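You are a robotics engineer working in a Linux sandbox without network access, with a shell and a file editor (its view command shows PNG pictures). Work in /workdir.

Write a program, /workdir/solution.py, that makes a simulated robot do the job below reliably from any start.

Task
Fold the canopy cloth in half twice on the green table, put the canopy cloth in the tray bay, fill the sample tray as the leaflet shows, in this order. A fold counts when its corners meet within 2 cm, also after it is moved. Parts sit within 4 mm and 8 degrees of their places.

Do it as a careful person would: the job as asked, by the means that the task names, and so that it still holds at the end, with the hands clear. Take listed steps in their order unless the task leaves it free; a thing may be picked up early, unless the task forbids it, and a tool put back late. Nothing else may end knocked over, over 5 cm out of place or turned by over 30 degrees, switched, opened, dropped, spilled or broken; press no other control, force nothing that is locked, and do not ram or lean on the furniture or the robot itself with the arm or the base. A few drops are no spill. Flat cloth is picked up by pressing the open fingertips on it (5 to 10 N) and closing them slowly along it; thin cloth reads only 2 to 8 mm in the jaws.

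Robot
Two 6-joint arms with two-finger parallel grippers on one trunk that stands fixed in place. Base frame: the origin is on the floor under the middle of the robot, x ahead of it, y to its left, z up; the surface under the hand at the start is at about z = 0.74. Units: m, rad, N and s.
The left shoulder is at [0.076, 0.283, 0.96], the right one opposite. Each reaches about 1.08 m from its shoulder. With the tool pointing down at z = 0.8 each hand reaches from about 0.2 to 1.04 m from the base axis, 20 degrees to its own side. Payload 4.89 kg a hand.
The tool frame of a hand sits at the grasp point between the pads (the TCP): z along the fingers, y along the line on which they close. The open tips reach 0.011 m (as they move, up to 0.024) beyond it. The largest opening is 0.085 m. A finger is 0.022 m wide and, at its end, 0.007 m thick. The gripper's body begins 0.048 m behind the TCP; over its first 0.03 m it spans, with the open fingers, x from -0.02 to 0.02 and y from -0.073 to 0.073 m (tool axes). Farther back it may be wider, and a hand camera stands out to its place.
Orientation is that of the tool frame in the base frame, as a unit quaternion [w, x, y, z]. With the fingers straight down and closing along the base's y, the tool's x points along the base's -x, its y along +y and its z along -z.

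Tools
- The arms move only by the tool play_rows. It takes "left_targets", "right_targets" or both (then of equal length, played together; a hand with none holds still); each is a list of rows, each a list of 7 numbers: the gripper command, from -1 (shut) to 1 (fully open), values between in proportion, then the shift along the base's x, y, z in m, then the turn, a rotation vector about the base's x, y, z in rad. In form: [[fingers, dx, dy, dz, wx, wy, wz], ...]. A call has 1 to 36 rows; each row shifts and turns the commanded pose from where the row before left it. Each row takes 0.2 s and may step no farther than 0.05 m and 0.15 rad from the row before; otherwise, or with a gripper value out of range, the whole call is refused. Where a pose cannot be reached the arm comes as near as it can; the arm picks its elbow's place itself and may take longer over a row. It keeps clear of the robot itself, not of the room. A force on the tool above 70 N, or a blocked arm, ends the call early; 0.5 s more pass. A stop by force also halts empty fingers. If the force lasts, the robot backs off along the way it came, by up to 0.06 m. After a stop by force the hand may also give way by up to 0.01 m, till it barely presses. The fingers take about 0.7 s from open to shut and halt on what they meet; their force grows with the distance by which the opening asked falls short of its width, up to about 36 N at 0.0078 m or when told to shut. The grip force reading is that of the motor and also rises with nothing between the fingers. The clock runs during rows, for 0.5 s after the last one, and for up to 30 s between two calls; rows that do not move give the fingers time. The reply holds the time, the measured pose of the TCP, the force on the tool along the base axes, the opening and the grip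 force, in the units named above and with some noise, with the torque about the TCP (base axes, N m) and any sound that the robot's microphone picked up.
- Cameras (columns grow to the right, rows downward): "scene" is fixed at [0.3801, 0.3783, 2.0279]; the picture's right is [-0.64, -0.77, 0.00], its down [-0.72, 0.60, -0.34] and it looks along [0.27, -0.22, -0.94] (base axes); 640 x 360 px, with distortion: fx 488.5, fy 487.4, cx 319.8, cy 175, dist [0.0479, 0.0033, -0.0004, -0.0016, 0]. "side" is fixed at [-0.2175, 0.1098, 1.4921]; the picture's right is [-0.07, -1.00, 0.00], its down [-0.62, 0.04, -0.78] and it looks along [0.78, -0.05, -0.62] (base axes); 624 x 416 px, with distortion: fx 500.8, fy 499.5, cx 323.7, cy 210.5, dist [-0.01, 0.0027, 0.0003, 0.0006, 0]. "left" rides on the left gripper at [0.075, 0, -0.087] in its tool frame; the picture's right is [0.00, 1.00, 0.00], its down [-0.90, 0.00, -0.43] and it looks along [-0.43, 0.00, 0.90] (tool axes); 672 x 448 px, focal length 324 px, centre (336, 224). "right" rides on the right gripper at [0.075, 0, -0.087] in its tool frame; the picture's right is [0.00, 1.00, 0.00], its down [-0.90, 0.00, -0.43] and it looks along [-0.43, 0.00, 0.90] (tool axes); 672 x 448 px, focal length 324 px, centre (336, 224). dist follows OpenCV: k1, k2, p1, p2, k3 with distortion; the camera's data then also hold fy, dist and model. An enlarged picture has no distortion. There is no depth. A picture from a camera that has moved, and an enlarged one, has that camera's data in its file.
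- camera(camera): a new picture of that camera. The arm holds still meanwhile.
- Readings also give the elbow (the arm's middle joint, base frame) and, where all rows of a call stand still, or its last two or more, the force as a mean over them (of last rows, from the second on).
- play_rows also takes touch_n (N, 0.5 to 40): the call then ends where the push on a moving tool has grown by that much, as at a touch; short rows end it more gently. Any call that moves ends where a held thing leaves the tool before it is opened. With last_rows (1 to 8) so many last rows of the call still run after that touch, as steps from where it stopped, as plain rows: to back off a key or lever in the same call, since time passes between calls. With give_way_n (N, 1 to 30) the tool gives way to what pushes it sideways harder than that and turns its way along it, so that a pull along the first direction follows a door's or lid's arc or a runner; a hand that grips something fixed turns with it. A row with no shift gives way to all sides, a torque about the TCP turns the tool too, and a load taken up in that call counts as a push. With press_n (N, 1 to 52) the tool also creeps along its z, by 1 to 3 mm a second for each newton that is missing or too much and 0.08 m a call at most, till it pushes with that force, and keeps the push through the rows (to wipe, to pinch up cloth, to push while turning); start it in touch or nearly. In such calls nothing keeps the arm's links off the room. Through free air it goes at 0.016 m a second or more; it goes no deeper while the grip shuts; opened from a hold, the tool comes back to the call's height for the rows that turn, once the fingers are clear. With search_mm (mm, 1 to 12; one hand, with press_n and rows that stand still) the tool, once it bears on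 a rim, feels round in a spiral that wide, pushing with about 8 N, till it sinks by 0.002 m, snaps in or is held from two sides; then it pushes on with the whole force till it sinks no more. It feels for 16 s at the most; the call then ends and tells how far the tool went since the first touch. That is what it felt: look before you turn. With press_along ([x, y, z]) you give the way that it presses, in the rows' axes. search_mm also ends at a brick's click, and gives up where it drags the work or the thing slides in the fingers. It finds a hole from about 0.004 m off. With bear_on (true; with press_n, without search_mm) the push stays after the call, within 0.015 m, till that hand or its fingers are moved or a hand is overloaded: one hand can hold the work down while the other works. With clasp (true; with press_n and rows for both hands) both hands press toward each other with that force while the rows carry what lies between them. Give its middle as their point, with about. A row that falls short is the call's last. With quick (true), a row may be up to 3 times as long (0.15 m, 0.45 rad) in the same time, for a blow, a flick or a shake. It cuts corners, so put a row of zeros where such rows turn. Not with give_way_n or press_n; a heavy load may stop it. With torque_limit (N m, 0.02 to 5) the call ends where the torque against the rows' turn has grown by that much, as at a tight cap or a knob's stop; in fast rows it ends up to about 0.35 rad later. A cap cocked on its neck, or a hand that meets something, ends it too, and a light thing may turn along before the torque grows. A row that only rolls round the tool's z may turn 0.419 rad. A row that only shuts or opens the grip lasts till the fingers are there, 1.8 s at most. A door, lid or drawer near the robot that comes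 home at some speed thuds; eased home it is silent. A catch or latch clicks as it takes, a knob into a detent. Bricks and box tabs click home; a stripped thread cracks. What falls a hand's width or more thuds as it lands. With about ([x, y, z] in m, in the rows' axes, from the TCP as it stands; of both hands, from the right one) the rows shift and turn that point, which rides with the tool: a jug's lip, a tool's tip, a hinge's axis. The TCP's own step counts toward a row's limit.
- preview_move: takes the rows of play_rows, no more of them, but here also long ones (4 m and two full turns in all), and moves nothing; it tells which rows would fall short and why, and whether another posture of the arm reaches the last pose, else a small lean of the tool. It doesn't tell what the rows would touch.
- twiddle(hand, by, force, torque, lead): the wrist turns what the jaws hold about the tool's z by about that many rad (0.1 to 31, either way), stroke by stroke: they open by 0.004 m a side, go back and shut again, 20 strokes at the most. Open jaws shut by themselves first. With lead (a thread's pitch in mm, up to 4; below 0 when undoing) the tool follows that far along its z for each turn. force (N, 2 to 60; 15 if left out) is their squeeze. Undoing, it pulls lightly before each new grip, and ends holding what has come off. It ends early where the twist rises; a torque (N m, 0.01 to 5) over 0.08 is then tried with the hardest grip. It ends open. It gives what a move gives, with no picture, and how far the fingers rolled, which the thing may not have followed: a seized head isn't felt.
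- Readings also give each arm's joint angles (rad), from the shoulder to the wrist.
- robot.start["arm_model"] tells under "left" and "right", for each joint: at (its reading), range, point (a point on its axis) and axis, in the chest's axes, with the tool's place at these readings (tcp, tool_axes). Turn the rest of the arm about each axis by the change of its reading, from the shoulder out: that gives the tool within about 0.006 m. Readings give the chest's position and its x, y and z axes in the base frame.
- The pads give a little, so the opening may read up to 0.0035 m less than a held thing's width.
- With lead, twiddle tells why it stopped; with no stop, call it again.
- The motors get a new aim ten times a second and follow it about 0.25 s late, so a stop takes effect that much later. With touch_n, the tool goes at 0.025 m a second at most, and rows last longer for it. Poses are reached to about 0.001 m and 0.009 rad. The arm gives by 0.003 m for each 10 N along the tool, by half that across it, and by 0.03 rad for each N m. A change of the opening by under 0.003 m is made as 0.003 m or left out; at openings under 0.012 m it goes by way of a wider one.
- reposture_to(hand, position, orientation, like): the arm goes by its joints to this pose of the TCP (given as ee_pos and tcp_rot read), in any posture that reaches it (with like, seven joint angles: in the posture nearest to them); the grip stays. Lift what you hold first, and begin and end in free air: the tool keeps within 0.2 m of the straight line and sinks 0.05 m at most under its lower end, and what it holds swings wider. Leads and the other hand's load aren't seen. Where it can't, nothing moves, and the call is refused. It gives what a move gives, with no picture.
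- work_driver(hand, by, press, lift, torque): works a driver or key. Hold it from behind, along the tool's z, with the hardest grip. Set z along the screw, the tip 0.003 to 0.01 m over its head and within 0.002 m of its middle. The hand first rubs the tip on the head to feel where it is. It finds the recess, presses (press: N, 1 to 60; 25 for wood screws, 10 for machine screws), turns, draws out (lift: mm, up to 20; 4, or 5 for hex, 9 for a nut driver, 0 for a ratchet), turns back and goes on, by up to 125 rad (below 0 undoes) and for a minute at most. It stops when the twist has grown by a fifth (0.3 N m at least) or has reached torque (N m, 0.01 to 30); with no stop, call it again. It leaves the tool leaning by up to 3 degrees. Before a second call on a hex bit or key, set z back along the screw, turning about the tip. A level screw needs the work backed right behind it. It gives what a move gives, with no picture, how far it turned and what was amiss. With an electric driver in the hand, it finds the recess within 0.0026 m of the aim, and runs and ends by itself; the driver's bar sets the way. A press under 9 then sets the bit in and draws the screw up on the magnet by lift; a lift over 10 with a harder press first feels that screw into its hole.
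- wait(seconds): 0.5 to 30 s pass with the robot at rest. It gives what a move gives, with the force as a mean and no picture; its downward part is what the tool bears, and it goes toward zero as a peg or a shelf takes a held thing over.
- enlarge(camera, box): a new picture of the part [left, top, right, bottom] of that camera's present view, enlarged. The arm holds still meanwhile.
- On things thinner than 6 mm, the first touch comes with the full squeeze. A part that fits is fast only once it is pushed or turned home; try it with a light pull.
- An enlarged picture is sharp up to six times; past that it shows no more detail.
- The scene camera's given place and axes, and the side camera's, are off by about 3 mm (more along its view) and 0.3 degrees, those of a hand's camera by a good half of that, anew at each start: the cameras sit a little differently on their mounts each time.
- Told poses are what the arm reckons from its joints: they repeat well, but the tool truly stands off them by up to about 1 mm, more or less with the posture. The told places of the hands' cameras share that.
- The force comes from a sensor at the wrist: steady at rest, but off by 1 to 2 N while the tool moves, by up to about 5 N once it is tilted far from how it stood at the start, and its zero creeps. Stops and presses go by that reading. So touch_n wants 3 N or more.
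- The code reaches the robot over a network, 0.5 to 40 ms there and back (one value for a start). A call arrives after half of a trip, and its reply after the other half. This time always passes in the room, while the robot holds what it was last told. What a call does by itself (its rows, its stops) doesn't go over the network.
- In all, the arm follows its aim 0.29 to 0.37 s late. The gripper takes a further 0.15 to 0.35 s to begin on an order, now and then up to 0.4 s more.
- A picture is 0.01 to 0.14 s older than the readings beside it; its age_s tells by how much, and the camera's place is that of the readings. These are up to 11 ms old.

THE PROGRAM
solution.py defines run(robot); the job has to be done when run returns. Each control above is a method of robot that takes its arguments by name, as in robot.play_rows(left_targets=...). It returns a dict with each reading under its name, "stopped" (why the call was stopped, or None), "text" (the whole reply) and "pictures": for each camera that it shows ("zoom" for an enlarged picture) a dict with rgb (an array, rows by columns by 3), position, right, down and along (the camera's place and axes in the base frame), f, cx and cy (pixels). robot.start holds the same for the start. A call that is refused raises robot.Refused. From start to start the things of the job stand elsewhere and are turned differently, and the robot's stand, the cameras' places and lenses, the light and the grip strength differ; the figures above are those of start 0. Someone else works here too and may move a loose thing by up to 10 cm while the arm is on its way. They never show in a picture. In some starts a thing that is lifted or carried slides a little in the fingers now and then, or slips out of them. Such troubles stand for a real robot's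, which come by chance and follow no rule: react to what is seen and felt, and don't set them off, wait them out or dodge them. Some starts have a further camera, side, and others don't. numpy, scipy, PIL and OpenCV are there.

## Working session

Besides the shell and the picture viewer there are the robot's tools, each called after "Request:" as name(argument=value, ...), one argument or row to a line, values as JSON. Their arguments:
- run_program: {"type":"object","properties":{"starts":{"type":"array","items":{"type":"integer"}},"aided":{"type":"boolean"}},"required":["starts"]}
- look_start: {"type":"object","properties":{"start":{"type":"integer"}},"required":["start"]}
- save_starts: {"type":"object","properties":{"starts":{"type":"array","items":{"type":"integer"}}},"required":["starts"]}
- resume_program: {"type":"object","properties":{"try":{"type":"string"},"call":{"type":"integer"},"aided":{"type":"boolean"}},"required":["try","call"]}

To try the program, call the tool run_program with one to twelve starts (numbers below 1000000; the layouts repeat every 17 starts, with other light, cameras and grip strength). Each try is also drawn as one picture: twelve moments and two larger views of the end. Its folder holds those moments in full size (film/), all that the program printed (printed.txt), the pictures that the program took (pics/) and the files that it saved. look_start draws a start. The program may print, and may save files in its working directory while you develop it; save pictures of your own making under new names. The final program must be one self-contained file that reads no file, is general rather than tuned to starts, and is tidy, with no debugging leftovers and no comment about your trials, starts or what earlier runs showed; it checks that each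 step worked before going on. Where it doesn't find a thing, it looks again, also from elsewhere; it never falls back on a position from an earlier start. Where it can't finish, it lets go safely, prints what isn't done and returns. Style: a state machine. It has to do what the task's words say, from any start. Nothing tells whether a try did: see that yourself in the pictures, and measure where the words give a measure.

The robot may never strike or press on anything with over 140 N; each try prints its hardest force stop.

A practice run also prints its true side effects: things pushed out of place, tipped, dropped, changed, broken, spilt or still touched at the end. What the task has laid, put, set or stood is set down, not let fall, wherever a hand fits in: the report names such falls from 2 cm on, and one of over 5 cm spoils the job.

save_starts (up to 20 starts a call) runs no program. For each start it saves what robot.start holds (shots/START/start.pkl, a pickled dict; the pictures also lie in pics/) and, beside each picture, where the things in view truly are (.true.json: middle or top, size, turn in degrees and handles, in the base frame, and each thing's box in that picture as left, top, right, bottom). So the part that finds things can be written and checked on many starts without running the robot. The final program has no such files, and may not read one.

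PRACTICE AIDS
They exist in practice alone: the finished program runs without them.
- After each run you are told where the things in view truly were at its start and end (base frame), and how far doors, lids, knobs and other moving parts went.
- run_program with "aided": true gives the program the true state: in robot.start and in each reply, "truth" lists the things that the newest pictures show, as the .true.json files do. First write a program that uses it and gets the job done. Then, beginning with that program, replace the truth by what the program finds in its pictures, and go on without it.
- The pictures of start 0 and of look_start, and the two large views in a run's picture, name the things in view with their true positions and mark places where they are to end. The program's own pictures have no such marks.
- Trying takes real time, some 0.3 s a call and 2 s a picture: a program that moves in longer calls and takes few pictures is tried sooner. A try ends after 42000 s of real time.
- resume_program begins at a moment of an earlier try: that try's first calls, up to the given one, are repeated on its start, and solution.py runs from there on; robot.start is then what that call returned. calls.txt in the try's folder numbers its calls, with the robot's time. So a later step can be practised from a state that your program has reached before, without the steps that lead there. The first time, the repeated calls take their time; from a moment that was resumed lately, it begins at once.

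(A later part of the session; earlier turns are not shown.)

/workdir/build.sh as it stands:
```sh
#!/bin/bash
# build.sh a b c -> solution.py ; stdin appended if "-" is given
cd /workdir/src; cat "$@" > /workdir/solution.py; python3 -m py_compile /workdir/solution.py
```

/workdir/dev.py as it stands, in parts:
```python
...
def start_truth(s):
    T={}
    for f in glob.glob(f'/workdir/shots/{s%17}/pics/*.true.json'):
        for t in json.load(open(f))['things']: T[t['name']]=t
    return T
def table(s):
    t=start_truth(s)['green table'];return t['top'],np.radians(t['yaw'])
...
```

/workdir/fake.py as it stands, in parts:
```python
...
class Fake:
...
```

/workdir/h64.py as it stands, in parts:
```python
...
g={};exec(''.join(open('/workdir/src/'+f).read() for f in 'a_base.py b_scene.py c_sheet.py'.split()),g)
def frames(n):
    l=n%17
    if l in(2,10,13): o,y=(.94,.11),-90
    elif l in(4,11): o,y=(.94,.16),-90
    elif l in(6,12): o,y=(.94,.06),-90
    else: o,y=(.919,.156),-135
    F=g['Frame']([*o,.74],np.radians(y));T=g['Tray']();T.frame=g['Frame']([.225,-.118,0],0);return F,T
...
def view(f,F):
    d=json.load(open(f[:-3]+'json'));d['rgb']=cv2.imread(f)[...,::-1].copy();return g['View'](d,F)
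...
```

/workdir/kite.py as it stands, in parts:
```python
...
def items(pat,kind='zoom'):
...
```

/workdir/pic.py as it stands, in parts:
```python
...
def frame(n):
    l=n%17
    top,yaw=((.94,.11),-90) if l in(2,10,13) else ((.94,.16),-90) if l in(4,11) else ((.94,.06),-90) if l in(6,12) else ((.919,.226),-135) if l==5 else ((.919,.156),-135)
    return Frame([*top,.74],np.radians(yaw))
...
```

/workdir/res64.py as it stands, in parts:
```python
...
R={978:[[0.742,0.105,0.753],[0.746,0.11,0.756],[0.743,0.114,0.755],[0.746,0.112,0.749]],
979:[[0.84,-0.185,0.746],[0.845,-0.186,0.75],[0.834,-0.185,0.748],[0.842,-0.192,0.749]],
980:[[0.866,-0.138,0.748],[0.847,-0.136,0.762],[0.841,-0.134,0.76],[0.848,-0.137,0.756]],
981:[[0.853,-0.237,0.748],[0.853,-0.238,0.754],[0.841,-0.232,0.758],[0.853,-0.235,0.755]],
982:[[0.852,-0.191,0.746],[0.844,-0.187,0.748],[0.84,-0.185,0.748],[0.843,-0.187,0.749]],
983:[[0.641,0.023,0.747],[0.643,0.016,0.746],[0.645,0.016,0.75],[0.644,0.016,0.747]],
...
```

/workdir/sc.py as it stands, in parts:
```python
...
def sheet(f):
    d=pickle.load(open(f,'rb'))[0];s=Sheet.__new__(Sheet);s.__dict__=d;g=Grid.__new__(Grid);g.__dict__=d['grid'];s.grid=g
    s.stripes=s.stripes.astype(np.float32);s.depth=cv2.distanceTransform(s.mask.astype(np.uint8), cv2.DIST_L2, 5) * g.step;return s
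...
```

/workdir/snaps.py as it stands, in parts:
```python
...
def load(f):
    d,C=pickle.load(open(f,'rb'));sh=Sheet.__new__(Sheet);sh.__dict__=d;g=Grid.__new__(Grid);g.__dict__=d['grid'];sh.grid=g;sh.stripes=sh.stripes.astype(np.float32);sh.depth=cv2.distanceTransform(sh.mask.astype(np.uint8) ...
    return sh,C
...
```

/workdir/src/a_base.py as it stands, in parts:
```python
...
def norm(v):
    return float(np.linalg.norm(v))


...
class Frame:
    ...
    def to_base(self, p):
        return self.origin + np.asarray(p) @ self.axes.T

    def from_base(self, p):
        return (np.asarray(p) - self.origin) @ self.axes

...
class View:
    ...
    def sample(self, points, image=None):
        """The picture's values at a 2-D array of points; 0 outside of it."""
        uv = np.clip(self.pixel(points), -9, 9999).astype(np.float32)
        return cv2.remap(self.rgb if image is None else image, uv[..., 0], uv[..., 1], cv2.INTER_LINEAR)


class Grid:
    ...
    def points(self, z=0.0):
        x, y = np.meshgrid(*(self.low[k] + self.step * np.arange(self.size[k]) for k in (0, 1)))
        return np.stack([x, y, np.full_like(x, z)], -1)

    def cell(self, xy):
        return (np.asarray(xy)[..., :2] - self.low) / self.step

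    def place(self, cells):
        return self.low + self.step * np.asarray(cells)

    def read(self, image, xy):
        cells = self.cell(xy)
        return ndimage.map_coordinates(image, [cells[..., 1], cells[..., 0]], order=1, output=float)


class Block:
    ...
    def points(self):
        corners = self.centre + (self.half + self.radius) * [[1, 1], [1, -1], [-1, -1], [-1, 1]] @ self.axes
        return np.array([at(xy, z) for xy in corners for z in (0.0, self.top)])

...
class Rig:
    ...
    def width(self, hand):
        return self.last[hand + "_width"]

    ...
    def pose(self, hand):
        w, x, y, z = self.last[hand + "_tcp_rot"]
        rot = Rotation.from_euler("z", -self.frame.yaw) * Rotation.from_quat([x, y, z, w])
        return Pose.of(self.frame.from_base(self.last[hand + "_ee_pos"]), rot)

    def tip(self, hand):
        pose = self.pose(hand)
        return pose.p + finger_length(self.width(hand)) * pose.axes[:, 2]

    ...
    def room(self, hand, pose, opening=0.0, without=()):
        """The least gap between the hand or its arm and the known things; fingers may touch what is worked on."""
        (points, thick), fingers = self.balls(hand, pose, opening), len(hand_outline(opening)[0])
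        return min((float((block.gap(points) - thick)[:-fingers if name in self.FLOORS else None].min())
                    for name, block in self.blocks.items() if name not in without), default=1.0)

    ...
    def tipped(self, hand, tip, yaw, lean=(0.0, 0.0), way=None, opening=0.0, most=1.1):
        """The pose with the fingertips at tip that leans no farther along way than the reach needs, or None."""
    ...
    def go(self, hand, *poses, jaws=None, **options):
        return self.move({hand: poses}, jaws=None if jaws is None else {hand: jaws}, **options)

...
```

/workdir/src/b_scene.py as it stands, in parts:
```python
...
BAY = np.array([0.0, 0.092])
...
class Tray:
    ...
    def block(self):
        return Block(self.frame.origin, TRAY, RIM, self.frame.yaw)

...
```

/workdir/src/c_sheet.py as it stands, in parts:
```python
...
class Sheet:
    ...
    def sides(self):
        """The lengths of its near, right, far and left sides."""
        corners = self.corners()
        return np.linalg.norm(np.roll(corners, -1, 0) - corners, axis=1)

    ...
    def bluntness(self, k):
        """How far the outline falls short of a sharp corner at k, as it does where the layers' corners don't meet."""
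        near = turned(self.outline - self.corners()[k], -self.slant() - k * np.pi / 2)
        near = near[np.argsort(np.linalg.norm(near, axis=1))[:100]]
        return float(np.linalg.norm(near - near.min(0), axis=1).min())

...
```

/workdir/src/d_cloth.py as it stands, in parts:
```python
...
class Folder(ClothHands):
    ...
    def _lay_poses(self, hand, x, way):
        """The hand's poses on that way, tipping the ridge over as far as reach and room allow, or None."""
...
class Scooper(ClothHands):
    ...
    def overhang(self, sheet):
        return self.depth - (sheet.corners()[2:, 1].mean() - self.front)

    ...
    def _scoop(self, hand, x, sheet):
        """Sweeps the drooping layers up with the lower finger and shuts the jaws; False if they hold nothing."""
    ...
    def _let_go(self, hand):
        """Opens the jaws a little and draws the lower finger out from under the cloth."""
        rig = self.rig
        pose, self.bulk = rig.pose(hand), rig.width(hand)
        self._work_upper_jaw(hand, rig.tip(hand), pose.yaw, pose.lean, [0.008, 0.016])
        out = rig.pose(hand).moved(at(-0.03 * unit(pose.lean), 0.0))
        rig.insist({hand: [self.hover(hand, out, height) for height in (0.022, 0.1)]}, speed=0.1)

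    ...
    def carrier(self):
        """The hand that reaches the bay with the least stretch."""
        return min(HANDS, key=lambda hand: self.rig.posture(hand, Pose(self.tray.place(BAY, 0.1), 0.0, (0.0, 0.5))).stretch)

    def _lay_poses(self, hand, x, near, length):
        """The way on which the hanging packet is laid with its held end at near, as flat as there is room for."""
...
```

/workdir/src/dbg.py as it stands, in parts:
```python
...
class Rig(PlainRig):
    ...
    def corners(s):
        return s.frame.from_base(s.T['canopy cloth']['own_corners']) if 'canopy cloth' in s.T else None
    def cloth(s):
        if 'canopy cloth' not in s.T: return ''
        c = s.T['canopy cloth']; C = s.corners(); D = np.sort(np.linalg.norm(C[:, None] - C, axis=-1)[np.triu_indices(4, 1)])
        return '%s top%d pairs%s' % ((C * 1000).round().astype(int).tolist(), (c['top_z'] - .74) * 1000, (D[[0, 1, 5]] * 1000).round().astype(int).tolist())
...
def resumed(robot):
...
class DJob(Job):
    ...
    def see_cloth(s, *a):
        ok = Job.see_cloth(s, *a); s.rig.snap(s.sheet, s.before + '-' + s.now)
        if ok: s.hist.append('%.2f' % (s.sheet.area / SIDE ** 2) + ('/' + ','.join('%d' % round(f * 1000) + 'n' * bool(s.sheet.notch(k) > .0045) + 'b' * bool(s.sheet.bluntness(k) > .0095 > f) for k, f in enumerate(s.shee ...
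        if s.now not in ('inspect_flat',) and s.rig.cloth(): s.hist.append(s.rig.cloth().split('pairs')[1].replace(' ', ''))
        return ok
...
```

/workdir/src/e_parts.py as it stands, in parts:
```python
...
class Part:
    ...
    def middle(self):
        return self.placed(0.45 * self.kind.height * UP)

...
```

View /workdir/tmp/m.png

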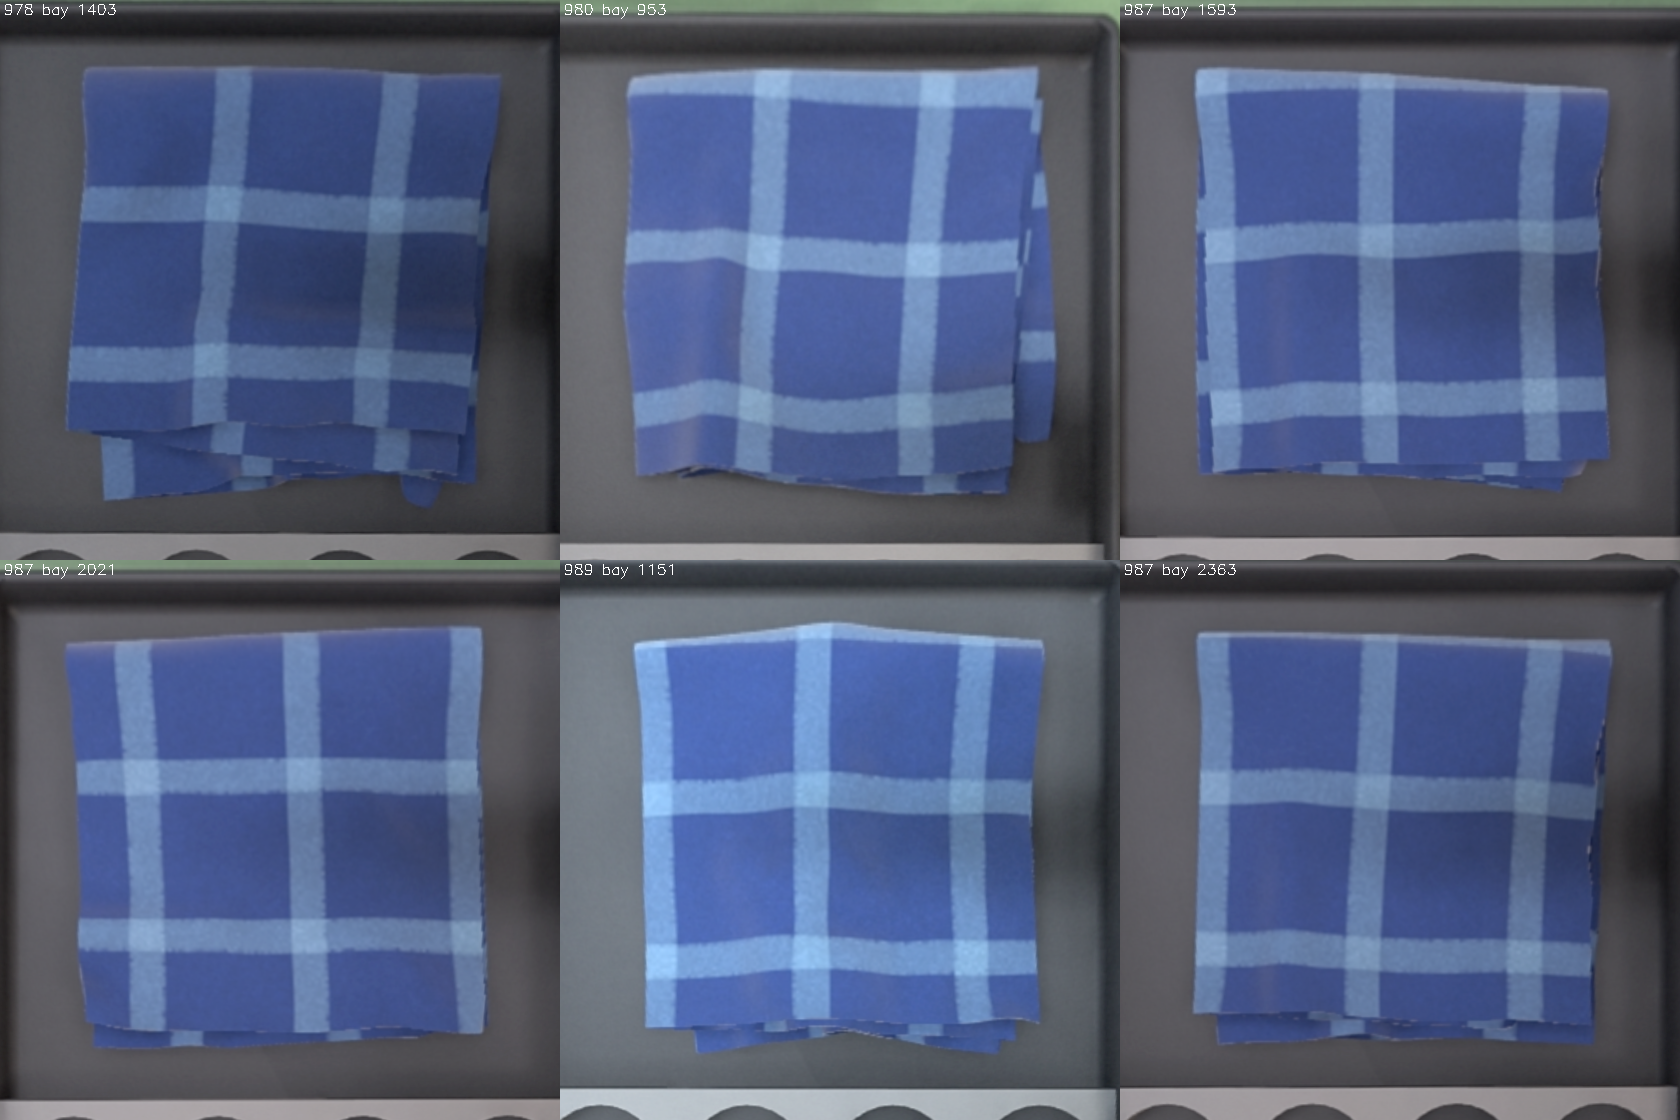

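```bash
cd /workdir; cat > m67.py <<'E'
from h64 import *
ims=[]
for n,t in((989,318),(978,1330),(984,389)):
    F,T=frames(n);h=pickle.load(open('tmp/h_064_start%d.pkl'%n,'rb'));k=[k for k,r in enumerate(h) if r['kind']=='pack' and r['t']>=t][0]
    e=[q for q in h[:k] if q['kind']=='edge'][-1];col=[]
    e0=g['Frame']([e['corners'][2,0],-.34+.008+.141,0],0);f=g['strip_end'](view(h[k-1]['f'],F),e0)
    for r in (e,h[k-1],h[k]):
        v=view(r['f'],F);c=np.array([e['corners'][:,0].mean(),-.23]);R=.16;size=480
        G=g['Grid'](c-R,c+R,2*R/size);im=v.sample(G.points(.003))[:,:,::-1];im=np.ascontiguousarray(np.clip(255*(im/255.)**.75,0,255).astype(np.uint8))
        cv2.polylines(im,[G.cell(f.to_base(np.array([[0,-.14,0],[0,0,0],[-.14,0,0],[-.14,-.14,0]]))[:,:2]).astype(np.int32)],False,(0,0,255),1)
        col.append(im[::-1])
    ims.append(np.hstack(col))
cv2.imwrite('tmp/m.png',np.vstack([cv2.resize(i,(1440,480)) for i in ims]))
E
python m67.py; grep -n "def align" -A32 src/b_scene.py;  grep -n "def tipped" -A22 src/a_base.py; grep -n "def move" -A45 src/a_base.py
```

```text
93:def align(frame, view, layers, reaches, tolerance, turning=True):
94-    """Fits the frame to edges; layers are (edges, image, least step). Gives it with the number that fit."""
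95-    misfit, free = np.array([]), np.array([1, 1, turning])
96-    for reach in reaches:
97-        found = [edges.find(view, image, frame, reach, least) for edges, image, least in layers]
98-        edges, pixels = Edges.joined([e for e, _ in found]), np.vstack([p for _, p in found])
99-        if len(pixels) < 10:
100-            return frame, 0
101-        fit = optimize.least_squares(
102-            lambda v: np.append(edges.misfit(view, pixels, frame.nudged(*v * free)), 0.02 * v * [1, 1, 0.1]),
103-            np.zeros(3), loss="cauchy", f_scale=max(tolerance / 2, reach / 8))
104-        frame, misfit = frame.nudged(*fit.x * free), fit.fun[:-3]
105-    return frame, int((np.abs(misfit) < tolerance).sum())
106-
107-
108-def find_table(views):
109-    """The frame at the middle of the table's top, y away from the robot, or None."""
110-    grid = Grid([-0.4, -1.2], [2.0, 1.2], 0.008)
111-    points = grid.points(TABLE_HEIGHT)
112-    evidence = sum(view.shows(points) * np.where(view.sample(points, greenness(view.rgb)) > 0.5, 1.0, -0.4)
113-                   for view in views)
114-    layers = [(evidence, lambda p: inside(p, TABLE))]
115-    _, _, yaw = locate(grid, layers, 0.7, np.radians(np.arange(0, 180, 3)))
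116-    score, xy, yaw = locate(grid, layers, 0.7, yaw + np.radians(np.arange(-2, 2.1, 0.5)))
117-    if score < 0.15:
118-        return None
119-    return Frame(at(xy, TABLE_HEIGHT), wrap(yaw + np.pi * (xy @ left_of(toward(yaw)) < 0)))
120-
121-
122-def table_error(view):
123-    """How the table's edges lie off the view's frame, or None if too little of them is seen."""
124-    x, y = TABLE / 2
125-    corners = [(-x, y), (-x, -y), (x, -y), (x, y)]
408:    def tipped(self, hand, tip, yaw, lean=(0.0, 0.0), way=None, opening=0.0, most=1.1):
409-        """The pose with the fingertips at tip that leans no farther along way than the reach needs, or None."""
410-        way = toward(self.bearing(hand, tip)) if way is None else way
411-        for more in np.arange(0.0, most, 0.04):
412-            pose = Pose(tip, yaw, np.asarray(lean) + more * way)
413-            pose = pose.moved(-finger_length(opening) * pose.axes[:, 2])
414-            if self.reaches(hand, pose):
415-                return pose
416-        return None
417-
418-    def facing(self, hand, target, distance, yaw=None, sight=SIGHT, pitch=0.0):
419-        """The steepest pose from which the hand's camera has the target along sight, in the tool's axes."""
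420-        way = self.bearing(hand, target)
421-        yaw = way if yaw is None else yaw
422-        for lean in np.arange(0.0, 1.1, 0.05):
423-            pose = Pose(target, yaw, pitch * toward(yaw) + lean * toward(way))
424-            pose = pose.moved(-pose.axes @ (LENS + distance * sight))
425-            if self.reaches(hand, pose):
426-                break
427-        return pose
428-
429-    def unwound(self, hand, pose):
430-        """The pose with its yaw counted the way that the wrist can roll."""
105:    def moved(self, shift):
106-        return Pose(self.p + shift, self.yaw, self.lean)
107-
108-    def backed(self, distance):
109-        return self.moved(-distance * self.axes[:, 2])
110-
111-    def placed(self, p):
112-        return Pose(p, self.yaw, self.lean)
113-
114-    def blend(self, other, s):
115-        return Pose(self.p + s * (other.p - self.p), self.yaw + s * (other.yaw - self.yaw),
116-                    self.lean + s * (other.lean - self.lean))
117-
118-
119-class View:
120-    """A picture with its camera's data, in a given frame."""
121-
122-    def __init__(self, picture, frame):
123-        self.rgb = np.asarray(picture["rgb"])
124-        self.height, self.width = self.rgb.shape[:2]
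125-        self.eye = frame.from_base(picture["position"])
126-        axes = np.array([picture[k] for k in ("right", "down", "along")], float) @ frame.axes
127-        self.axes = Rotation.from_matrix(axes).as_matrix()
128-        self.focal = np.array([picture["f"], picture.get("fy", picture["f"])], float)
129-        self.centre = np.array([picture["cx"], picture["cy"]], float) - 0.5
130-        self.dist = np.array(picture.get("dist", np.zeros(5)), float)
131-        self.free = np.pad(np.ones((self.height - 4, self.width - 4), np.uint8), 2)
132-
133-    def remounted(self, error):
134-        """The same picture from a camera that is shifted and turned by error, in its own axes."""
135-        view = copy.copy(self)
136-        view.eye = self.eye + error[:3] @ self.axes
137-        view.axes = Rotation.from_rotvec(error[3:]).as_matrix() @ self.axes
138-        return view
139-
140-    def _bend(self, n):
141-        k1, k2, p1, p2, k3 = self.dist[:5]
142-        x, y = n[..., 0], n[..., 1]
143-        r2 = np.minimum(x * x + y * y, 3.0)
144-        k = 1 + r2 * (k1 + r2 * (k2 + r2 * k3))
145-        return np.stack([x * k + 2 * p1 * x * y + p2 * (r2 + 2 * x * x),
146-                         y * k + p1 * (r2 + 2 * y * y) + 2 * p2 * x * y], -1)
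147-
148-    def pixel(self, points):
149-        c = (np.asarray(points, float) - self.eye) @ self.axes.T
150-        n = c[..., :2] / np.maximum(c[..., 2:], 1e-4)
--
434:    def move(self, paths, speed=0.22, turn=0.7, jaws=None, **options):
435-        """Takes each hand through its list of poses, both in step; True unless it was stopped."""
436-        for hand, opening in (jaws or {}).items():
437-            self.jaws[hand] = opening
438-        paths = {hand: [self.unwound(hand, pose) for pose in [self.pose(hand)] + list(path)]
439-                 for hand, path in paths.items()}
440-        legs = len(next(iter(paths.values()))) - 1
441-        spans = [max(max(norm(p[k + 1].p - p[k].p) / speed,
442-                         (abs(p[k + 1].yaw - p[k].yaw) + norm(p[k + 1].lean - p[k].lean)) / turn, 1e-6)
443-                     for p in paths.values()) for k in range(legs)]
444-        ends = np.concatenate([[0], np.cumsum(spans)])
445-        count = int(np.ceil(ends[-1] / 0.2))
446-        pace = np.ones(count) if count < 3 else np.array([0.35, 0.75] + [1.0] * (count - 2) + [0.7, 0.3])
447-        marks = np.interp(np.cumsum(pace) / pace.sum() * ends[-1], ends, np.arange(legs + 1))
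448-        rows = {}
449-        for hand, path in paths.items():
450-            poses = [path[0]]
451-            for mark in marks:
452-                k = min(int(mark), legs - 1)
453-                poses.append(path[k].blend(path[k + 1], mark - k))
454-            rows[hand] = [self.row(hand, b.p - a.p, (b.rot * a.rot.inv()).as_rotvec())
455-                          for a, b in zip(poses, poses[1:])]
456-        return self.play(rows, **options)
457-
458-    def insist(self, paths, **options):
459-        """A move that goes on to its last poses if it was stopped only because something left a hand."""
460-        if not self.move(paths, **options) and "left the tool" in self.last["text"]:
461-            self.move({hand: path[-1:] for hand, path in paths.items()}, **options)
462-
463-    def go(self, hand, *poses, jaws=None, **options):
464-        return self.move({hand: poses}, jaws=None if jaws is None else {hand: jaws}, **options)
465-
466-    def rest(self, hand):
467-        """A pose in which the hand is out of the other's way."""
468-        root = self.frame.from_base(self.arms[hand].root)[:2]
469-        p = at(root + 0.48 * unit([0.6 * OUTWARD[hand], -0.15] - root), 0.3)
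470-        return self.tipped(hand, p, self.bearing(hand, p))
471-
472-    def make_way(self, hand, pose, jaws=None):
473-        """Takes the hand to a pose in free air, and the other hand to its rest."""
474-        other = HANDS[hand == "left"]
475-        paths = {hand: [pose]}
476-        if norm(self.pose(other).p - self.rest(other).p) > 0.02:
477-            paths[other] = [self.rest(other)]
478-            if norm((self.pose(other).p - pose.p)[:2]) < 0.25:
479-                self.move({other: paths.pop(other)})
```

View /workdir/tmp/m.png

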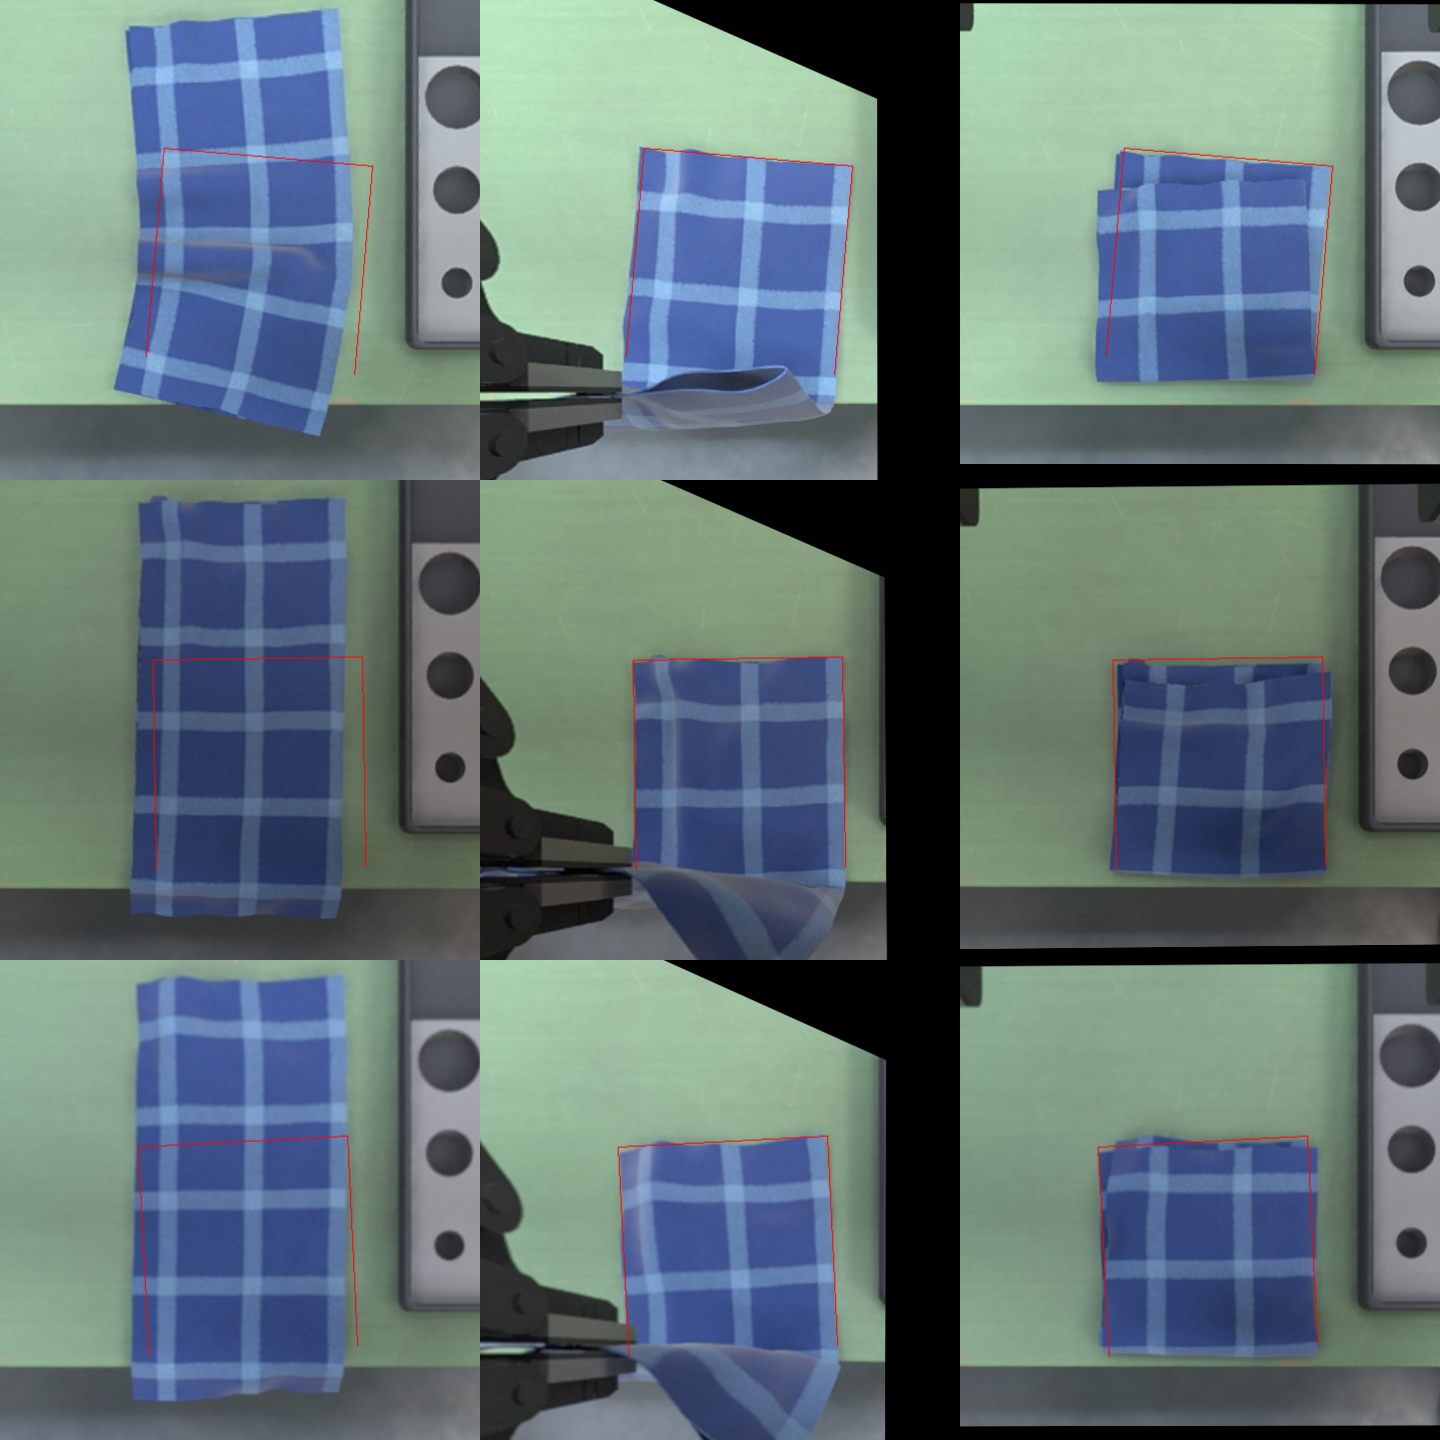

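```bash
cd /workdir; cat > o64.py <<'E'
from h64 import *
from res64 import R
for n,c in R.items():
    F,T=frames(n);c=F.from_base(c);s=np.sign(c[:,0].mean()-.225)
    d=(c-c.mean(0)*[1,1,0]-[0,0,.005])*[s*1000,-1000,1000]
    print(n,int(s),'(outward x, outward y, z)',d.round().astype(int).tolist(),'mean',((c.mean(0)-[.225,-.026,0])*[s*1000,1000,0]).round()[:2])
E
python o64.py; sed -n 1,60p fake.py | cut -c1-220; grep -n "def posture" -B1 -A32 src/a_base.py;  grep -n "def room" -A14 src/a_base.py; cat src/x_res.py
```

```text
978 -1 (outward x, outward y, z) [[-5, -2, 8], [1, -1, 11], [2, 4, 10], [2, 0, 4]] mean [ 69. -65.]
979 1 (outward x, outward y, z) [[-2, 0, 1], [-1, -5, 5], [-2, 6, 3], [5, -2, 4]] mean [ 72. -74.]
980 1 (outward x, outward y, z) [[2, -16, 3], [0, 4, 17], [-2, 10, 15], [1, 3, 11]] mean [ 71. -64.]
981 1 (outward x, outward y, z) [[2, -3, 3], [3, -3, 9], [-3, 9, 13], [-1, -3, 10]] mean [ 70. -64.]
982 1 (outward x, outward y, z) [[4, -7, 1], [-1, 1, 3], [-3, 5, 3], [-1, 2, 4]] mean [ 72. -69.]
983 1 (outward x, outward y, z) [[-2, 5, 2], [1, -1, 1], [0, -2, 5], [1, -2, 2]] mean [ 68. -71.]
984 1 (outward x, outward y, z) [[-4, -10, 0], [1, -10, 23], [1, 12, 18], [1, 8, 16]] mean [ 68. -57.]
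985 -1 (outward x, outward y, z) [[1, -2, 1], [1, -1, 13], [-1, -2, 1], [-1, 5, 2]] mean [ 69. -62.]
986 1 (outward x, outward y, z) [[-5, 4, 1], [2, -7, 10], [1, 1, 12], [2, 1, 8]] mean [ 68. -71.]
987 1 (outward x, outward y, z) [[8, 8, 4], [-17, -17, 3], [5, 2, 16], [4, 7, 3]] mean [ 66. -64.]
988 -1 (outward x, outward y, z) [[3, -3, 3], [-2, 4, 6], [-3, 4, 1], [3, -6, 7]] mean [ 69. -76.]
989 1 (outward x, outward y, z) [[-6, 4, 6], [-4, 4, 1], [5, -5, 11], [4, -3, 4]] mean [ 71. -71.]
# kinematic stand-in for the robot: catches crashes before a real try
from dev import *
from scipy.spatial.transform import Rotation as R
class Refused(Exception): pass
class Fake:
    Refused=Refused
    def __init__(s,n,render):
        s.start=pickle.load(open(f'/workdir/shots/{n}/start.pkl','rb'));s.start['truth']=list(start_truth(n).values());s.st={k:v for k,v in s.start.items() if k not in('pictures','truth','arm_model')};s.render=render;s.s
    def out(s,**k): return dict(s.st,stopped=None,**k)
    def play_rows(s,left_targets=None,right_targets=None,**k):
        for h,rows in (('left',left_targets),('right',right_targets)):
            if rows is None: continue
            assert 1<=len(rows)<=36
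            p=np.array(s.st[h+'_ee_pos']);w,x,y,z=s.st[h+'_tcp_rot'];r=R.from_quat([x,y,z,w])
            for row in rows:
                assert k.get('quick') or np.linalg.norm(row[1:4])<=0.05 and np.linalg.norm(row[4:])<=0.15,row
                f=0.4 if 'touch_n' in k else 1
                p=p+f*np.array(row[1:4]);r=R.from_rotvec(row[4:])*r;s.st[h+'_width']=max((row[0]+1)/2*0.085,0.002)
            x,y,z,w=r.as_quat();s.st[h+'_tcp_rot']=[w,x,y,z];s.st[h+'_ee_pos']=list(p)
        s.st['time']+=0.2*len(left_targets or right_targets)+0.5
        return s.out()
    def wait(s,seconds): return s.out()
    def shot(s,h,box=None):
        p=np.array(s.st[h+'_ee_pos']);w,x,y,z=s.st[h+'_tcp_rot'];r=R.from_quat([x,y,z,w])
        d=dict(position=p+r.apply([.075,0,-.087]),right=r.apply([0,1,0]),down=r.apply([-.902,0,-.431]),along=r.apply([-.431,0,.902]),f=324.,cx=336.,cy=224.)
        if box is not None:
            k=672/(box[2]-box[0]);d.update(f=324*k,cx=(336-box[0])*k,cy=(224-box[1])*k)
        d['rgb']=np.zeros((448,672,3),np.uint8);d['rgb']=s.render(d);return d
    def camera(s,camera):
        return s.out(pictures={camera:s.shot(camera) if camera in('left','right') else s.start['pictures'][camera]})
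    def enlarge(s,camera,box): return s.out(pictures={'zoom':s.shot(camera,box) if camera in('left','right') else s.start['pictures'][camera]})
if __name__=='__main__':
    g={};exec(compile(open('/workdir/solution.py').read(),'solution.py','exec'),g)
    import kite
    L=list(kite.items('007*'));os.chdir('/workdir/tmp')
    for n,i in zip(map(int,sys.argv[1:]),(1,4,9,14,0,3)):
        F=g['Frame'](*table(n));src=L[i][1]
        if os.environ.get('PIC'): f='/workdir/'+os.environ['PIC'];src=g['View'](pic(f),g['Frame'](*table(int(f.split('start')[1].split('/')[0]))))
        def render(d):
            v=g['View'](d,F);u=np.stack(np.meshgrid(np.arange(672),np.arange(448)),-1);P=v.ground(u)
            im=src.sample(P);im[im.sum(2)==0]=(110,140,105);return im
        print('start',n);g['run'](Fake(n,render))
292-
293:    def posture(self, p, axes):
294-        """The share of its length that the arm stretches, the wrist's pitch and roll, and points along the arm."""
295-        x, _, z = axes.T
296-        head = p - self.tool * z
297-        bearing = self.bearing(head)
298-        ahead = at(toward(bearing), 0)
299-        outward = unit(np.cross(z, np.cross(UP, ahead)))
300-        wrist = head - self.wrist * outward
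301-        far, high = (wrist - self.root) @ ahead, wrist[2] - self.root[2]
302-        span = np.hypot(far, high)
303-        rise = np.arctan2(high, far) + np.arccos(np.clip(
304-            (self.upper ** 2 + span ** 2 - self.fore ** 2) / (2 * self.upper * span), -1, 1))
305-        elbow = self.root + self.upper * (np.cos(rise) * ahead + np.sin(rise) * UP)
306-        end = self.root + far * ahead + high * UP
307-        spine = np.vstack([np.linspace(elbow, end, 6), (end + wrist) / 2, wrist, wrist - 0.03 * outward, head])
308-        roll = np.arctan2(np.cross(-x, outward) @ z, -x @ outward)
309-        pitch = heading([(end - elbow)[2], (end - elbow) @ ahead]) % (2 * np.pi) + heading([outward @ ahead, outward[2]])
310-        return Posture(float(span / (self.upper + self.fore)), pitch, float(roll), spine)
311-
312-    def bearing(self, p):
313-        w = p - self.root
314-        return heading(w) - float(np.arcsin(np.clip(self.offset / max(norm(w[:2]), 1e-6), -1, 1)))
315-
316-
317-class Rig:
318-    """Moves and pictures, in the frame of the work place."""
319-
320-    STRETCH = 0.978
321-    PITCH = 4.68
322-    ROLL = 2.9
323-    FLOORS = ("table", "plate")
324-
325-    def __init__(self, robot):
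--
373-
374:    def posture(self, hand, pose):
375-        posture = self.arms[hand].posture(self.frame.to_base(pose.p), self.frame.axes @ pose.axes)
376-        return posture._replace(spine=self.frame.from_base(posture.spine))
377-
378-    def bearing(self, hand, p):
379-        """The yaw at which the hand at p has its camera toward the arm."""
380-        return self.arms[hand].bearing(self.frame.to_base(p)) - self.frame.yaw
381-
382-    def reaches(self, hand, pose):
383-        posture = self.posture(hand, pose)
384-        return posture.stretch <= self.STRETCH and posture.pitch <= self.PITCH and abs(posture.roll) <= self.ROLL
385-
386-    def balls(self, hand, pose, opening):
387-        """Middles and radii of balls that stand for the arm, the hand and, last, the fingers."""
388-        fingers, body = (pose.p + points @ pose.axes.T for points in hand_outline(opening))
389-        return np.vstack([self.posture(hand, pose).spine, body, fingers]), np.pad(Arm.THICK, (0, len(body) + len(fingers)))
390-
391-    def room(self, hand, pose, opening=0.0, without=()):
392-        """The least gap between the hand or its arm and the known things; fingers may touch what is worked on."""
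393-        (points, thick), fingers = self.balls(hand, pose, opening), len(hand_outline(opening)[0])
394-        return min((float((block.gap(points) - thick)[:-fingers if name in self.FLOORS else None].min())
395-                    for name, block in self.blocks.items() if name not in without), default=1.0)
396-
397-    def room_along(self, hand, path):
398-        """The least room on the way from where the hand is through these poses."""
399-        poses = [self.unwound(hand, pose) for pose in [self.pose(hand), *path]]
400-        return min(self.room(hand, a.blend(b, s), self.jaws[hand])
401-                   for a, b in zip(poses, poses[1:]) for s in np.linspace(0.1, 1, 10))
402-
403-    def apart(self, poses, opening=0.0):
404-        """The least gap between the two arms at these poses."""
405-        (left, thick), (right, _) = (self.balls(hand, poses[hand], opening) for hand in HANDS)
406-        return float((np.linalg.norm(left[:, None] - right, axis=-1) - thick[:, None] - thick).min())
391:    def room(self, hand, pose, opening=0.0, without=()):
392-        """The least gap between the hand or its arm and the known things; fingers may touch what is worked on."""
393-        (points, thick), fingers = self.balls(hand, pose, opening), len(hand_outline(opening)[0])
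394-        return min((float((block.gap(points) - thick)[:-fingers if name in self.FLOORS else None].min())
395-                    for name, block in self.blocks.items() if name not in without), default=1.0)
396-
397:    def room_along(self, hand, path):
398-        """The least room on the way from where the hand is through these poses."""
399-        poses = [self.unwound(hand, pose) for pose in [self.pose(hand), *path]]
400-        return min(self.room(hand, a.blend(b, s), self.jaws[hand])
401-                   for a, b in zip(poses, poses[1:]) for s in np.linspace(0.1, 1, 10))
402-
403-    def apart(self, poses, opening=0.0):
404-        """The least gap between the two arms at these poses."""
405-        (left, thick), (right, _) = (self.balls(hand, poses[hand], opening) for hand in HANDS)
406-        return float((np.linalg.norm(left[:, None] - right, axis=-1) - thick[:, None] - thick).min())
407-
408-    def tipped(self, hand, tip, yaw, lean=(0.0, 0.0), way=None, opening=0.0, most=1.1):
409-        """The pose with the fingertips at tip that leans no farther along way than the reach needs, or None."""
410-        way = toward(self.bearing(hand, tip)) if way is None else way
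411-        for more in np.arange(0.0, most, 0.04):
def run(robot):
    J = resumed(robot); J.run(J.turn_strip)
```

```bash
cd /workdir; cat > r65.py <<'E'
from fake import *
g={};exec(''.join(open('/workdir/src/'+f).read() for f in 'a_base.py b_scene.py c_sheet.py d_cloth.py e_parts.py f_fill.py g_job.py'.split()),g)
def job(n):
    fk=Fake(n,None);J=g['Job'](fk);rig=J.rig;rig.frame=g['Frame'](*table(n));J.tray.frame=g['Frame']([.225,-.118,0],0);B=g['Block']
    rig.blocks.update({'table':B((0,0),g['TABLE'],0.),'parts':B((.475,0),(.26,.66),.08),'tray':J.tray.block()})
    t=start_truth(n).get('leaflet');rig.blocks['leaflet']=g['Leaflet'](g['Frame'](g['at'](rig.frame.from_base(t['centre'])-[0,.0965,0],0),np.radians(t['yaw'])-rig.frame.yaw)) if t else g['Leaflet'](g['Frame']([.12,.095,0],0))
    return J
if __name__=='__main__':
  for n in (0,3,5,2,4,6):
    J=job(n);rig=J.rig;sc=J.scooper;h=sc.carrier()
    for x in (-.03,.03):
        P=sc._lay_poses(h,x,.092-.07+.028,.117)
        Q=[rig.tipped(h,J.tray.place([x,.05+y],z),np.pi,(0,l)) for y,z,l in ((.115,.187,0),(.11,.16,0),(.11,.122,0),(.055,.09,0),(.03,.06,0),(.015,.033,0))]
        print(n,h,x,'now',[p.lean.round(2).tolist() for p in P],'\n     min',[p.lean.round(2).tolist() for p in Q],round(min(rig.room(h,p,.018,['tray']) for p in Q),3))
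E
python r65.py
```

```text
0 left -0.03 now [[0.0, 0.5], [0.0, 0.5], [0.0, 0.62], [0.0, 0.74], [0.0, 0.9]] 
     min [[0.0, 0.0], [0.0, 0.0], [0.0, 0.0], [0.0, 0.0], [0.0, 0.0], [0.0, 0.0]] 0.071
0 left 0.03 now [[0.0, 0.5], [0.0, 0.5], [0.0, 0.56], [0.0, 0.62], [0.0, 0.7]] 
     min [[0.0, 0.0], [0.0, 0.0], [0.0, 0.0], [0.0, 0.0], [0.0, 0.0], [0.0, 0.0]] 0.059
3 left -0.03 now [[0.0, 0.5], [0.0, 0.5], [0.0, 0.62], [0.0, 0.74], [0.0, 0.9]] 
     min [[0.0, 0.0], [0.0, 0.0], [0.0, 0.0], [0.0, 0.0], [0.0, 0.0], [0.0, 0.0]] 0.071
3 left 0.03 now [[0.0, 0.5], [0.0, 0.5], [0.0, 0.56], [0.0, 0.62], [0.0, 0.7]] 
     min [[0.0, 0.0], [0.0, 0.0], [0.0, 0.0], [0.0, 0.0], [0.0, 0.0], [0.0, 0.0]] 0.059
5 left -0.03 now [[0.0, 0.5], [0.0, 0.5], [0.0, 0.62], [0.0, 0.74], [0.0, 0.9]] 
     min [[0.0, 0.0], [0.0, 0.0], [0.0, 0.0], [0.0, 0.0], [0.0, 0.0], [0.0, 0.0]] 0.071
5 left 0.03 now [[0.0, 0.5], [0.0, 0.5], [0.0, 0.56], [0.0, 0.62], [0.0, 0.7]] 
     min [[0.0, 0.0], [0.0, 0.0], [0.0, 0.0], [0.0, 0.0], [0.0, 0.0], [0.0, 0.0]] 0.059
2 right -0.03 now [[0.0, 0.5], [0.0, 0.5], [0.0, 0.56], [0.0, 0.62], [0.0, 0.7]] 
     min [[-0.09, 0.43], [-0.08, 0.39], [-0.08, 0.35], [-0.03, 0.12], [-0.01, 0.04], [0.0, 0.0]] 0.071
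2 right 0.03 now [[0.0, 0.5], [0.0, 0.5], [0.0, 0.54], [0.0, 0.59], [0.0, 0.65]] 
     min [[-0.05, 0.36], [-0.05, 0.32], [-0.04, 0.28], [-0.01, 0.08], [0.0, 0.0], [0.0, 0.0]] 0.059
4 right -0.03 now [[-0.01, 0.54], [0.0, 0.5], [0.0, 0.56], [0.0, 0.62], [0.0, 0.7]] 
     min [[-0.12, 0.46], [-0.11, 0.43], [-0.11, 0.43], [-0.05, 0.19], [-0.03, 0.12], [-0.01, 0.04]] 0.07
4 right 0.03 now [[0.0, 0.5], [0.0, 0.5], [0.0, 0.56], [0.0, 0.62], [0.0, 0.7]] 
     min [[-0.08, 0.39], [-0.07, 0.35], [-0.07, 0.35], [-0.03, 0.12], [-0.01, 0.04], [0.0, 0.0]] 0.059
6 right -0.03 now [[0.0, 0.5], [0.0, 0.5], [0.0, 0.54], [0.0, 0.59], [0.0, 0.65]] 
     min [[-0.06, 0.36], [-0.05, 0.32], [-0.04, 0.28], [-0.01, 0.08], [0.0, 0.0], [0.0, 0.0]] 0.071
6 right 0.03 now [[0.0, 0.5], [0.0, 0.5], [0.0, 0.54], [0.0, 0.59], [0.0, 0.65]] 
     min [[-0.03, 0.28], [-0.02, 0.24], [-0.02, 0.24], [0.0, 0.0], [0.0, 0.0], [0.0, 0.0]] 0.059
```

```bash
cd /workdir; cat > src/x_exp65.py <<'E'

VAR = 0
def run(robot):
    J = resumed(robot); rig, sc = J.rig, J.scooper
    C = rig.corners(); J.cloth_place = np.array([0.0, -0.29]); sc.depth = 0.141
    J.before = J.now = 'x'; J.hist = []; J.see_cloth(0.35); sheet = J.sheet
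    sc.side = 1 if C[:, 0].mean() < sheet.middle[0] else -1
    hand = sc.carrier(); side = sc.side
    def show(tag):
        rig.view(hand); C = rig.corners(); t = rig.tip(hand)
        d = (C - t) * [-side * 1000, 1000, 1000]; D = np.linalg.norm(C[:, None] - C, axis=-1).max()
        print(tag, 'z%d' % (t[2] * 1000), 'l%.2f' % rig.pose(hand).lean[1], d.round().astype(int).tolist(), 'max%d' % (D * 1000), 'w%.1f' % (rig.width(hand) * 1000))
    print('start', rig.cloth(), 'side', side, hand, 'overhang', sc.overhang(sheet))
    L = sc.depth - (sc.overhang(sheet) - sc.GAP)
    old = [(0.115, L + 0.07, 0.5, 0), (0.11, L + 0.005, 0.5, 0), (0.045, 0.068, 0.56, 0), (0.012, 0.038, 0.62, 0), (0.0, 0.018, 0.7, 0)]
    steep = [(0.115, L + 0.06, 0.1, 0), (0.11, L + 0.005, 0.1, 0.0), (0.055, 0.09, 0.1, 0.008), (0.028, 0.06, 0.15, 0.017), (0.01, 0.035, 0.3, 0.012), (0.002, 0.021, 0.55, 0.003), (0.0, 0.018, 0.7, 0)]
    lift0 = ((0.015, 0.05, 1.2), (0.08, 0.19, 0.5)); lift1 = ((0.008, 0.03, 1.1), (0.03, 0.08, 0.6), (0.09, 0.13, 0.1), (0.11, 0.18, 0.1))
    off, lift, way, comb = [(0.02, lift0, old, 0), (0.02, lift1, steep, 1), (0.035, lift1, steep, 0), (0.035, lift0, old, 0), (0.05, lift1, steep, 0)][VAR]
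    aside = -side * off
    x, y = sheet.corners()[:, 0].mean() + aside, sc.front - sc.GAP
    held = sc.overhang(sheet) - sc.GAP; near = BAY[1] - sc.depth / 2 + held + 0.005
    lift = [rig.tipped(hand, [x, y + on, z], sc.YAW, (0.0, lean)) for on, z, lean in lift]
    lay = [rig.tipped(hand, J.tray.place([aside - side * c * comb, near + v], z), sc.YAW, (0.0, lean)) for v, z, lean, c in way]
    print('scoop', sc._scoop(hand, x, sheet)); show('held')
    rig.go(hand, *lift, speed=0.12); show('lifted')
    rig.go(hand, lay[0], speed=0.12); show('over')
    rig.go(hand, *lay[1:-3 if way is steep else -2], speed=0.06); show('lay')
    for p in lay[-3 if way is steep else -2:]:
        rig.go(hand, p, speed=0.06); show('lay')
    sc._let_go(hand)
    J.cloth_place = J.tray.place(BAY)[:2]; J.see_cloth(0.35, hand); print('end', rig.cloth(), (J.sheet.sides() * 1000).round(), [round(J.sheet.bluntness(k) * 1000, 1) for k in (0, 1)])
E
./build.sh a_base.py b_scene.py c_sheet.py d_cloth.py e_parts.py f_fill.py g_job.py dbg.py x_exp65.py
```

```text
(no output)
```

Request:
resume_program(
  try="064_start988",
  call=162,
  aided=true,
)

```text
start 988: the program ran to its end; ended at 386 s after 25 calls; force stops 0; side effects: none; picture: runs/065_start988/film.png
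truly, at the start (base frame, m): canopy cloth middle [0.812, 0.187, 0.758], its own corners [[0.752, 0.297, 0.741], [0.803, 0.202, 0.741], [0.852, 0.158, 0.744], [0.78, 0.227, 0.777]], 22% lying open; green table top [0.94, 0.11, 0.74], turned -90.0 degrees; tray bay top [0.914, -0.115, 0.745], turned -90.0 degrees; red sample handle middle [0.966, -0.293, 0.779], turned 33.0 degrees; black sample handle middle [1.069, -0.321, 0.779], turned 177.0 degrees; blue sample handle middle [0.992, -0.394, 0.779], turned 81.0 degrees; yellow sample handle middle [0.712, -0.414, 0.779], turned 16.0 degrees; black sample runner middle [0.806, -0.362, 0.762], turned 131.0 degrees; white sample runner middle [0.638, -0.364, 0.762], turned -137.0 degrees; brown sample knob middle [0.685, -0.295, 0.759], turned -52.0 degrees; pink sample knob middle [0.755, -0.285, 0.759], turned 39.0 degrees; brown sample ferrule middle [0.883, -0.44, 0.767], turned 124.0 degrees; gold sample ferrule middle [0.872, -0.396, 0.767], turned -61.0 degrees; silver sample finial middle [0.906, -0.305, 0.755], turned 160.0 degrees; teal sample finial middle [0.809, -0.268, 0.755], turned 100.0 degrees; sample tray middle [0.822, -0.115, 0.752], turned -90.0 degrees
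truly, at the end (base frame, m): canopy cloth middle [0.914, -0.11, 0.749], its own corners [[0.847, -0.043, 0.751], [0.84, -0.048, 0.755], [0.84, -0.05, 0.746], [0.852, -0.044, 0.756]], 25% lying open; green table top [0.94, 0.11, 0.74], turned -90.0 degrees; tray bay top [0.914, -0.115, 0.745], turned -90.0 degrees; red sample handle middle [0.966, -0.293, 0.779], turned 33.0 degrees; black sample handle middle [1.069, -0.321, 0.779], turned 177.0 degrees; blue sample handle middle [0.992, -0.394, 0.779], turned 81.0 degrees; yellow sample handle middle [0.712, -0.414, 0.779], turned 16.0 degrees; black sample runner middle [0.806, -0.362, 0.762], turned 131.0 degrees; white sample runner middle [0.638, -0.364, 0.762], turned -137.0 degrees; brown sample knob middle [0.685, -0.295, 0.759], turned -52.0 degrees; pink sample knob middle [0.755, -0.285, 0.759], turned 39.0 degrees; brown sample ferrule middle [0.883, -0.44, 0.767], turned 124.0 degrees; gold sample ferrule middle [0.872, -0.396, 0.767], turned -61.0 degrees; silver sample finial middle [0.906, -0.305, 0.755], turned 160.0 degrees; teal sample finial middle [0.809, -0.268, 0.755], turned 100.0 degrees; sample tray middle [0.822, -0.115, 0.752], turned -90.0 degrees
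start [[-66, -360, -10], [-62, -362, -12], [-65, -343, -23], [-62, -363, -7]] top15 pairs[5, 5, 26] side 1 right overhang 0.028528184652328453
scoop True
held z0 l1.30 [[51, -24, 3], [46, -28, 5], [42, -14, -18], [50, -22, 8]] max28 w3.9
lifted z189 l0.50 [[51, -10, 23], [46, -11, 27], [37, -27, -3], [49, -7, 23]] max35 w3.6
over z185 l0.50 [[51, -10, 23], [45, -11, 27], [37, -26, -3], [49, -7, 23]] max34 w3.6
lay z68 l0.55 [[52, -13, 22], [46, -14, 25], [37, -26, -5], [50, -9, 21]] max33 w3.6
lay z38 l0.62 [[51, -17, 19], [46, -18, 23], [35, -27, -7], [49, -13, 19]] max33 w3.6
lay z17 l0.71 [[51, -19, 16], [46, -22, 19], [36, -26, -10], [50, -15, 17]] max32 w3.6
end [[153, -93, 11], [158, -100, 15], [160, -100, 6], [154, -88, 16]] top22 pairs[7, 9, 17] [142. 145. 144. 138.] [5.9, 2.2]
```

```bash
ls /workdir/runs | tail -2
```

```text
064_start989
065_start988
```

```bash
cd /workdir; cat > v65.sh <<'E'
#!/bin/bash
cd /workdir; sed -i "s/^VAR = .*/VAR = $1/" src/x_exp65.py; ./build.sh a_base.py b_scene.py c_sheet.py d_cloth.py e_parts.py f_fill.py g_job.py dbg.py x_exp65.py; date
E
chmod +x v65.sh; ./v65.sh 4
```

```text
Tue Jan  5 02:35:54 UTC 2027
```

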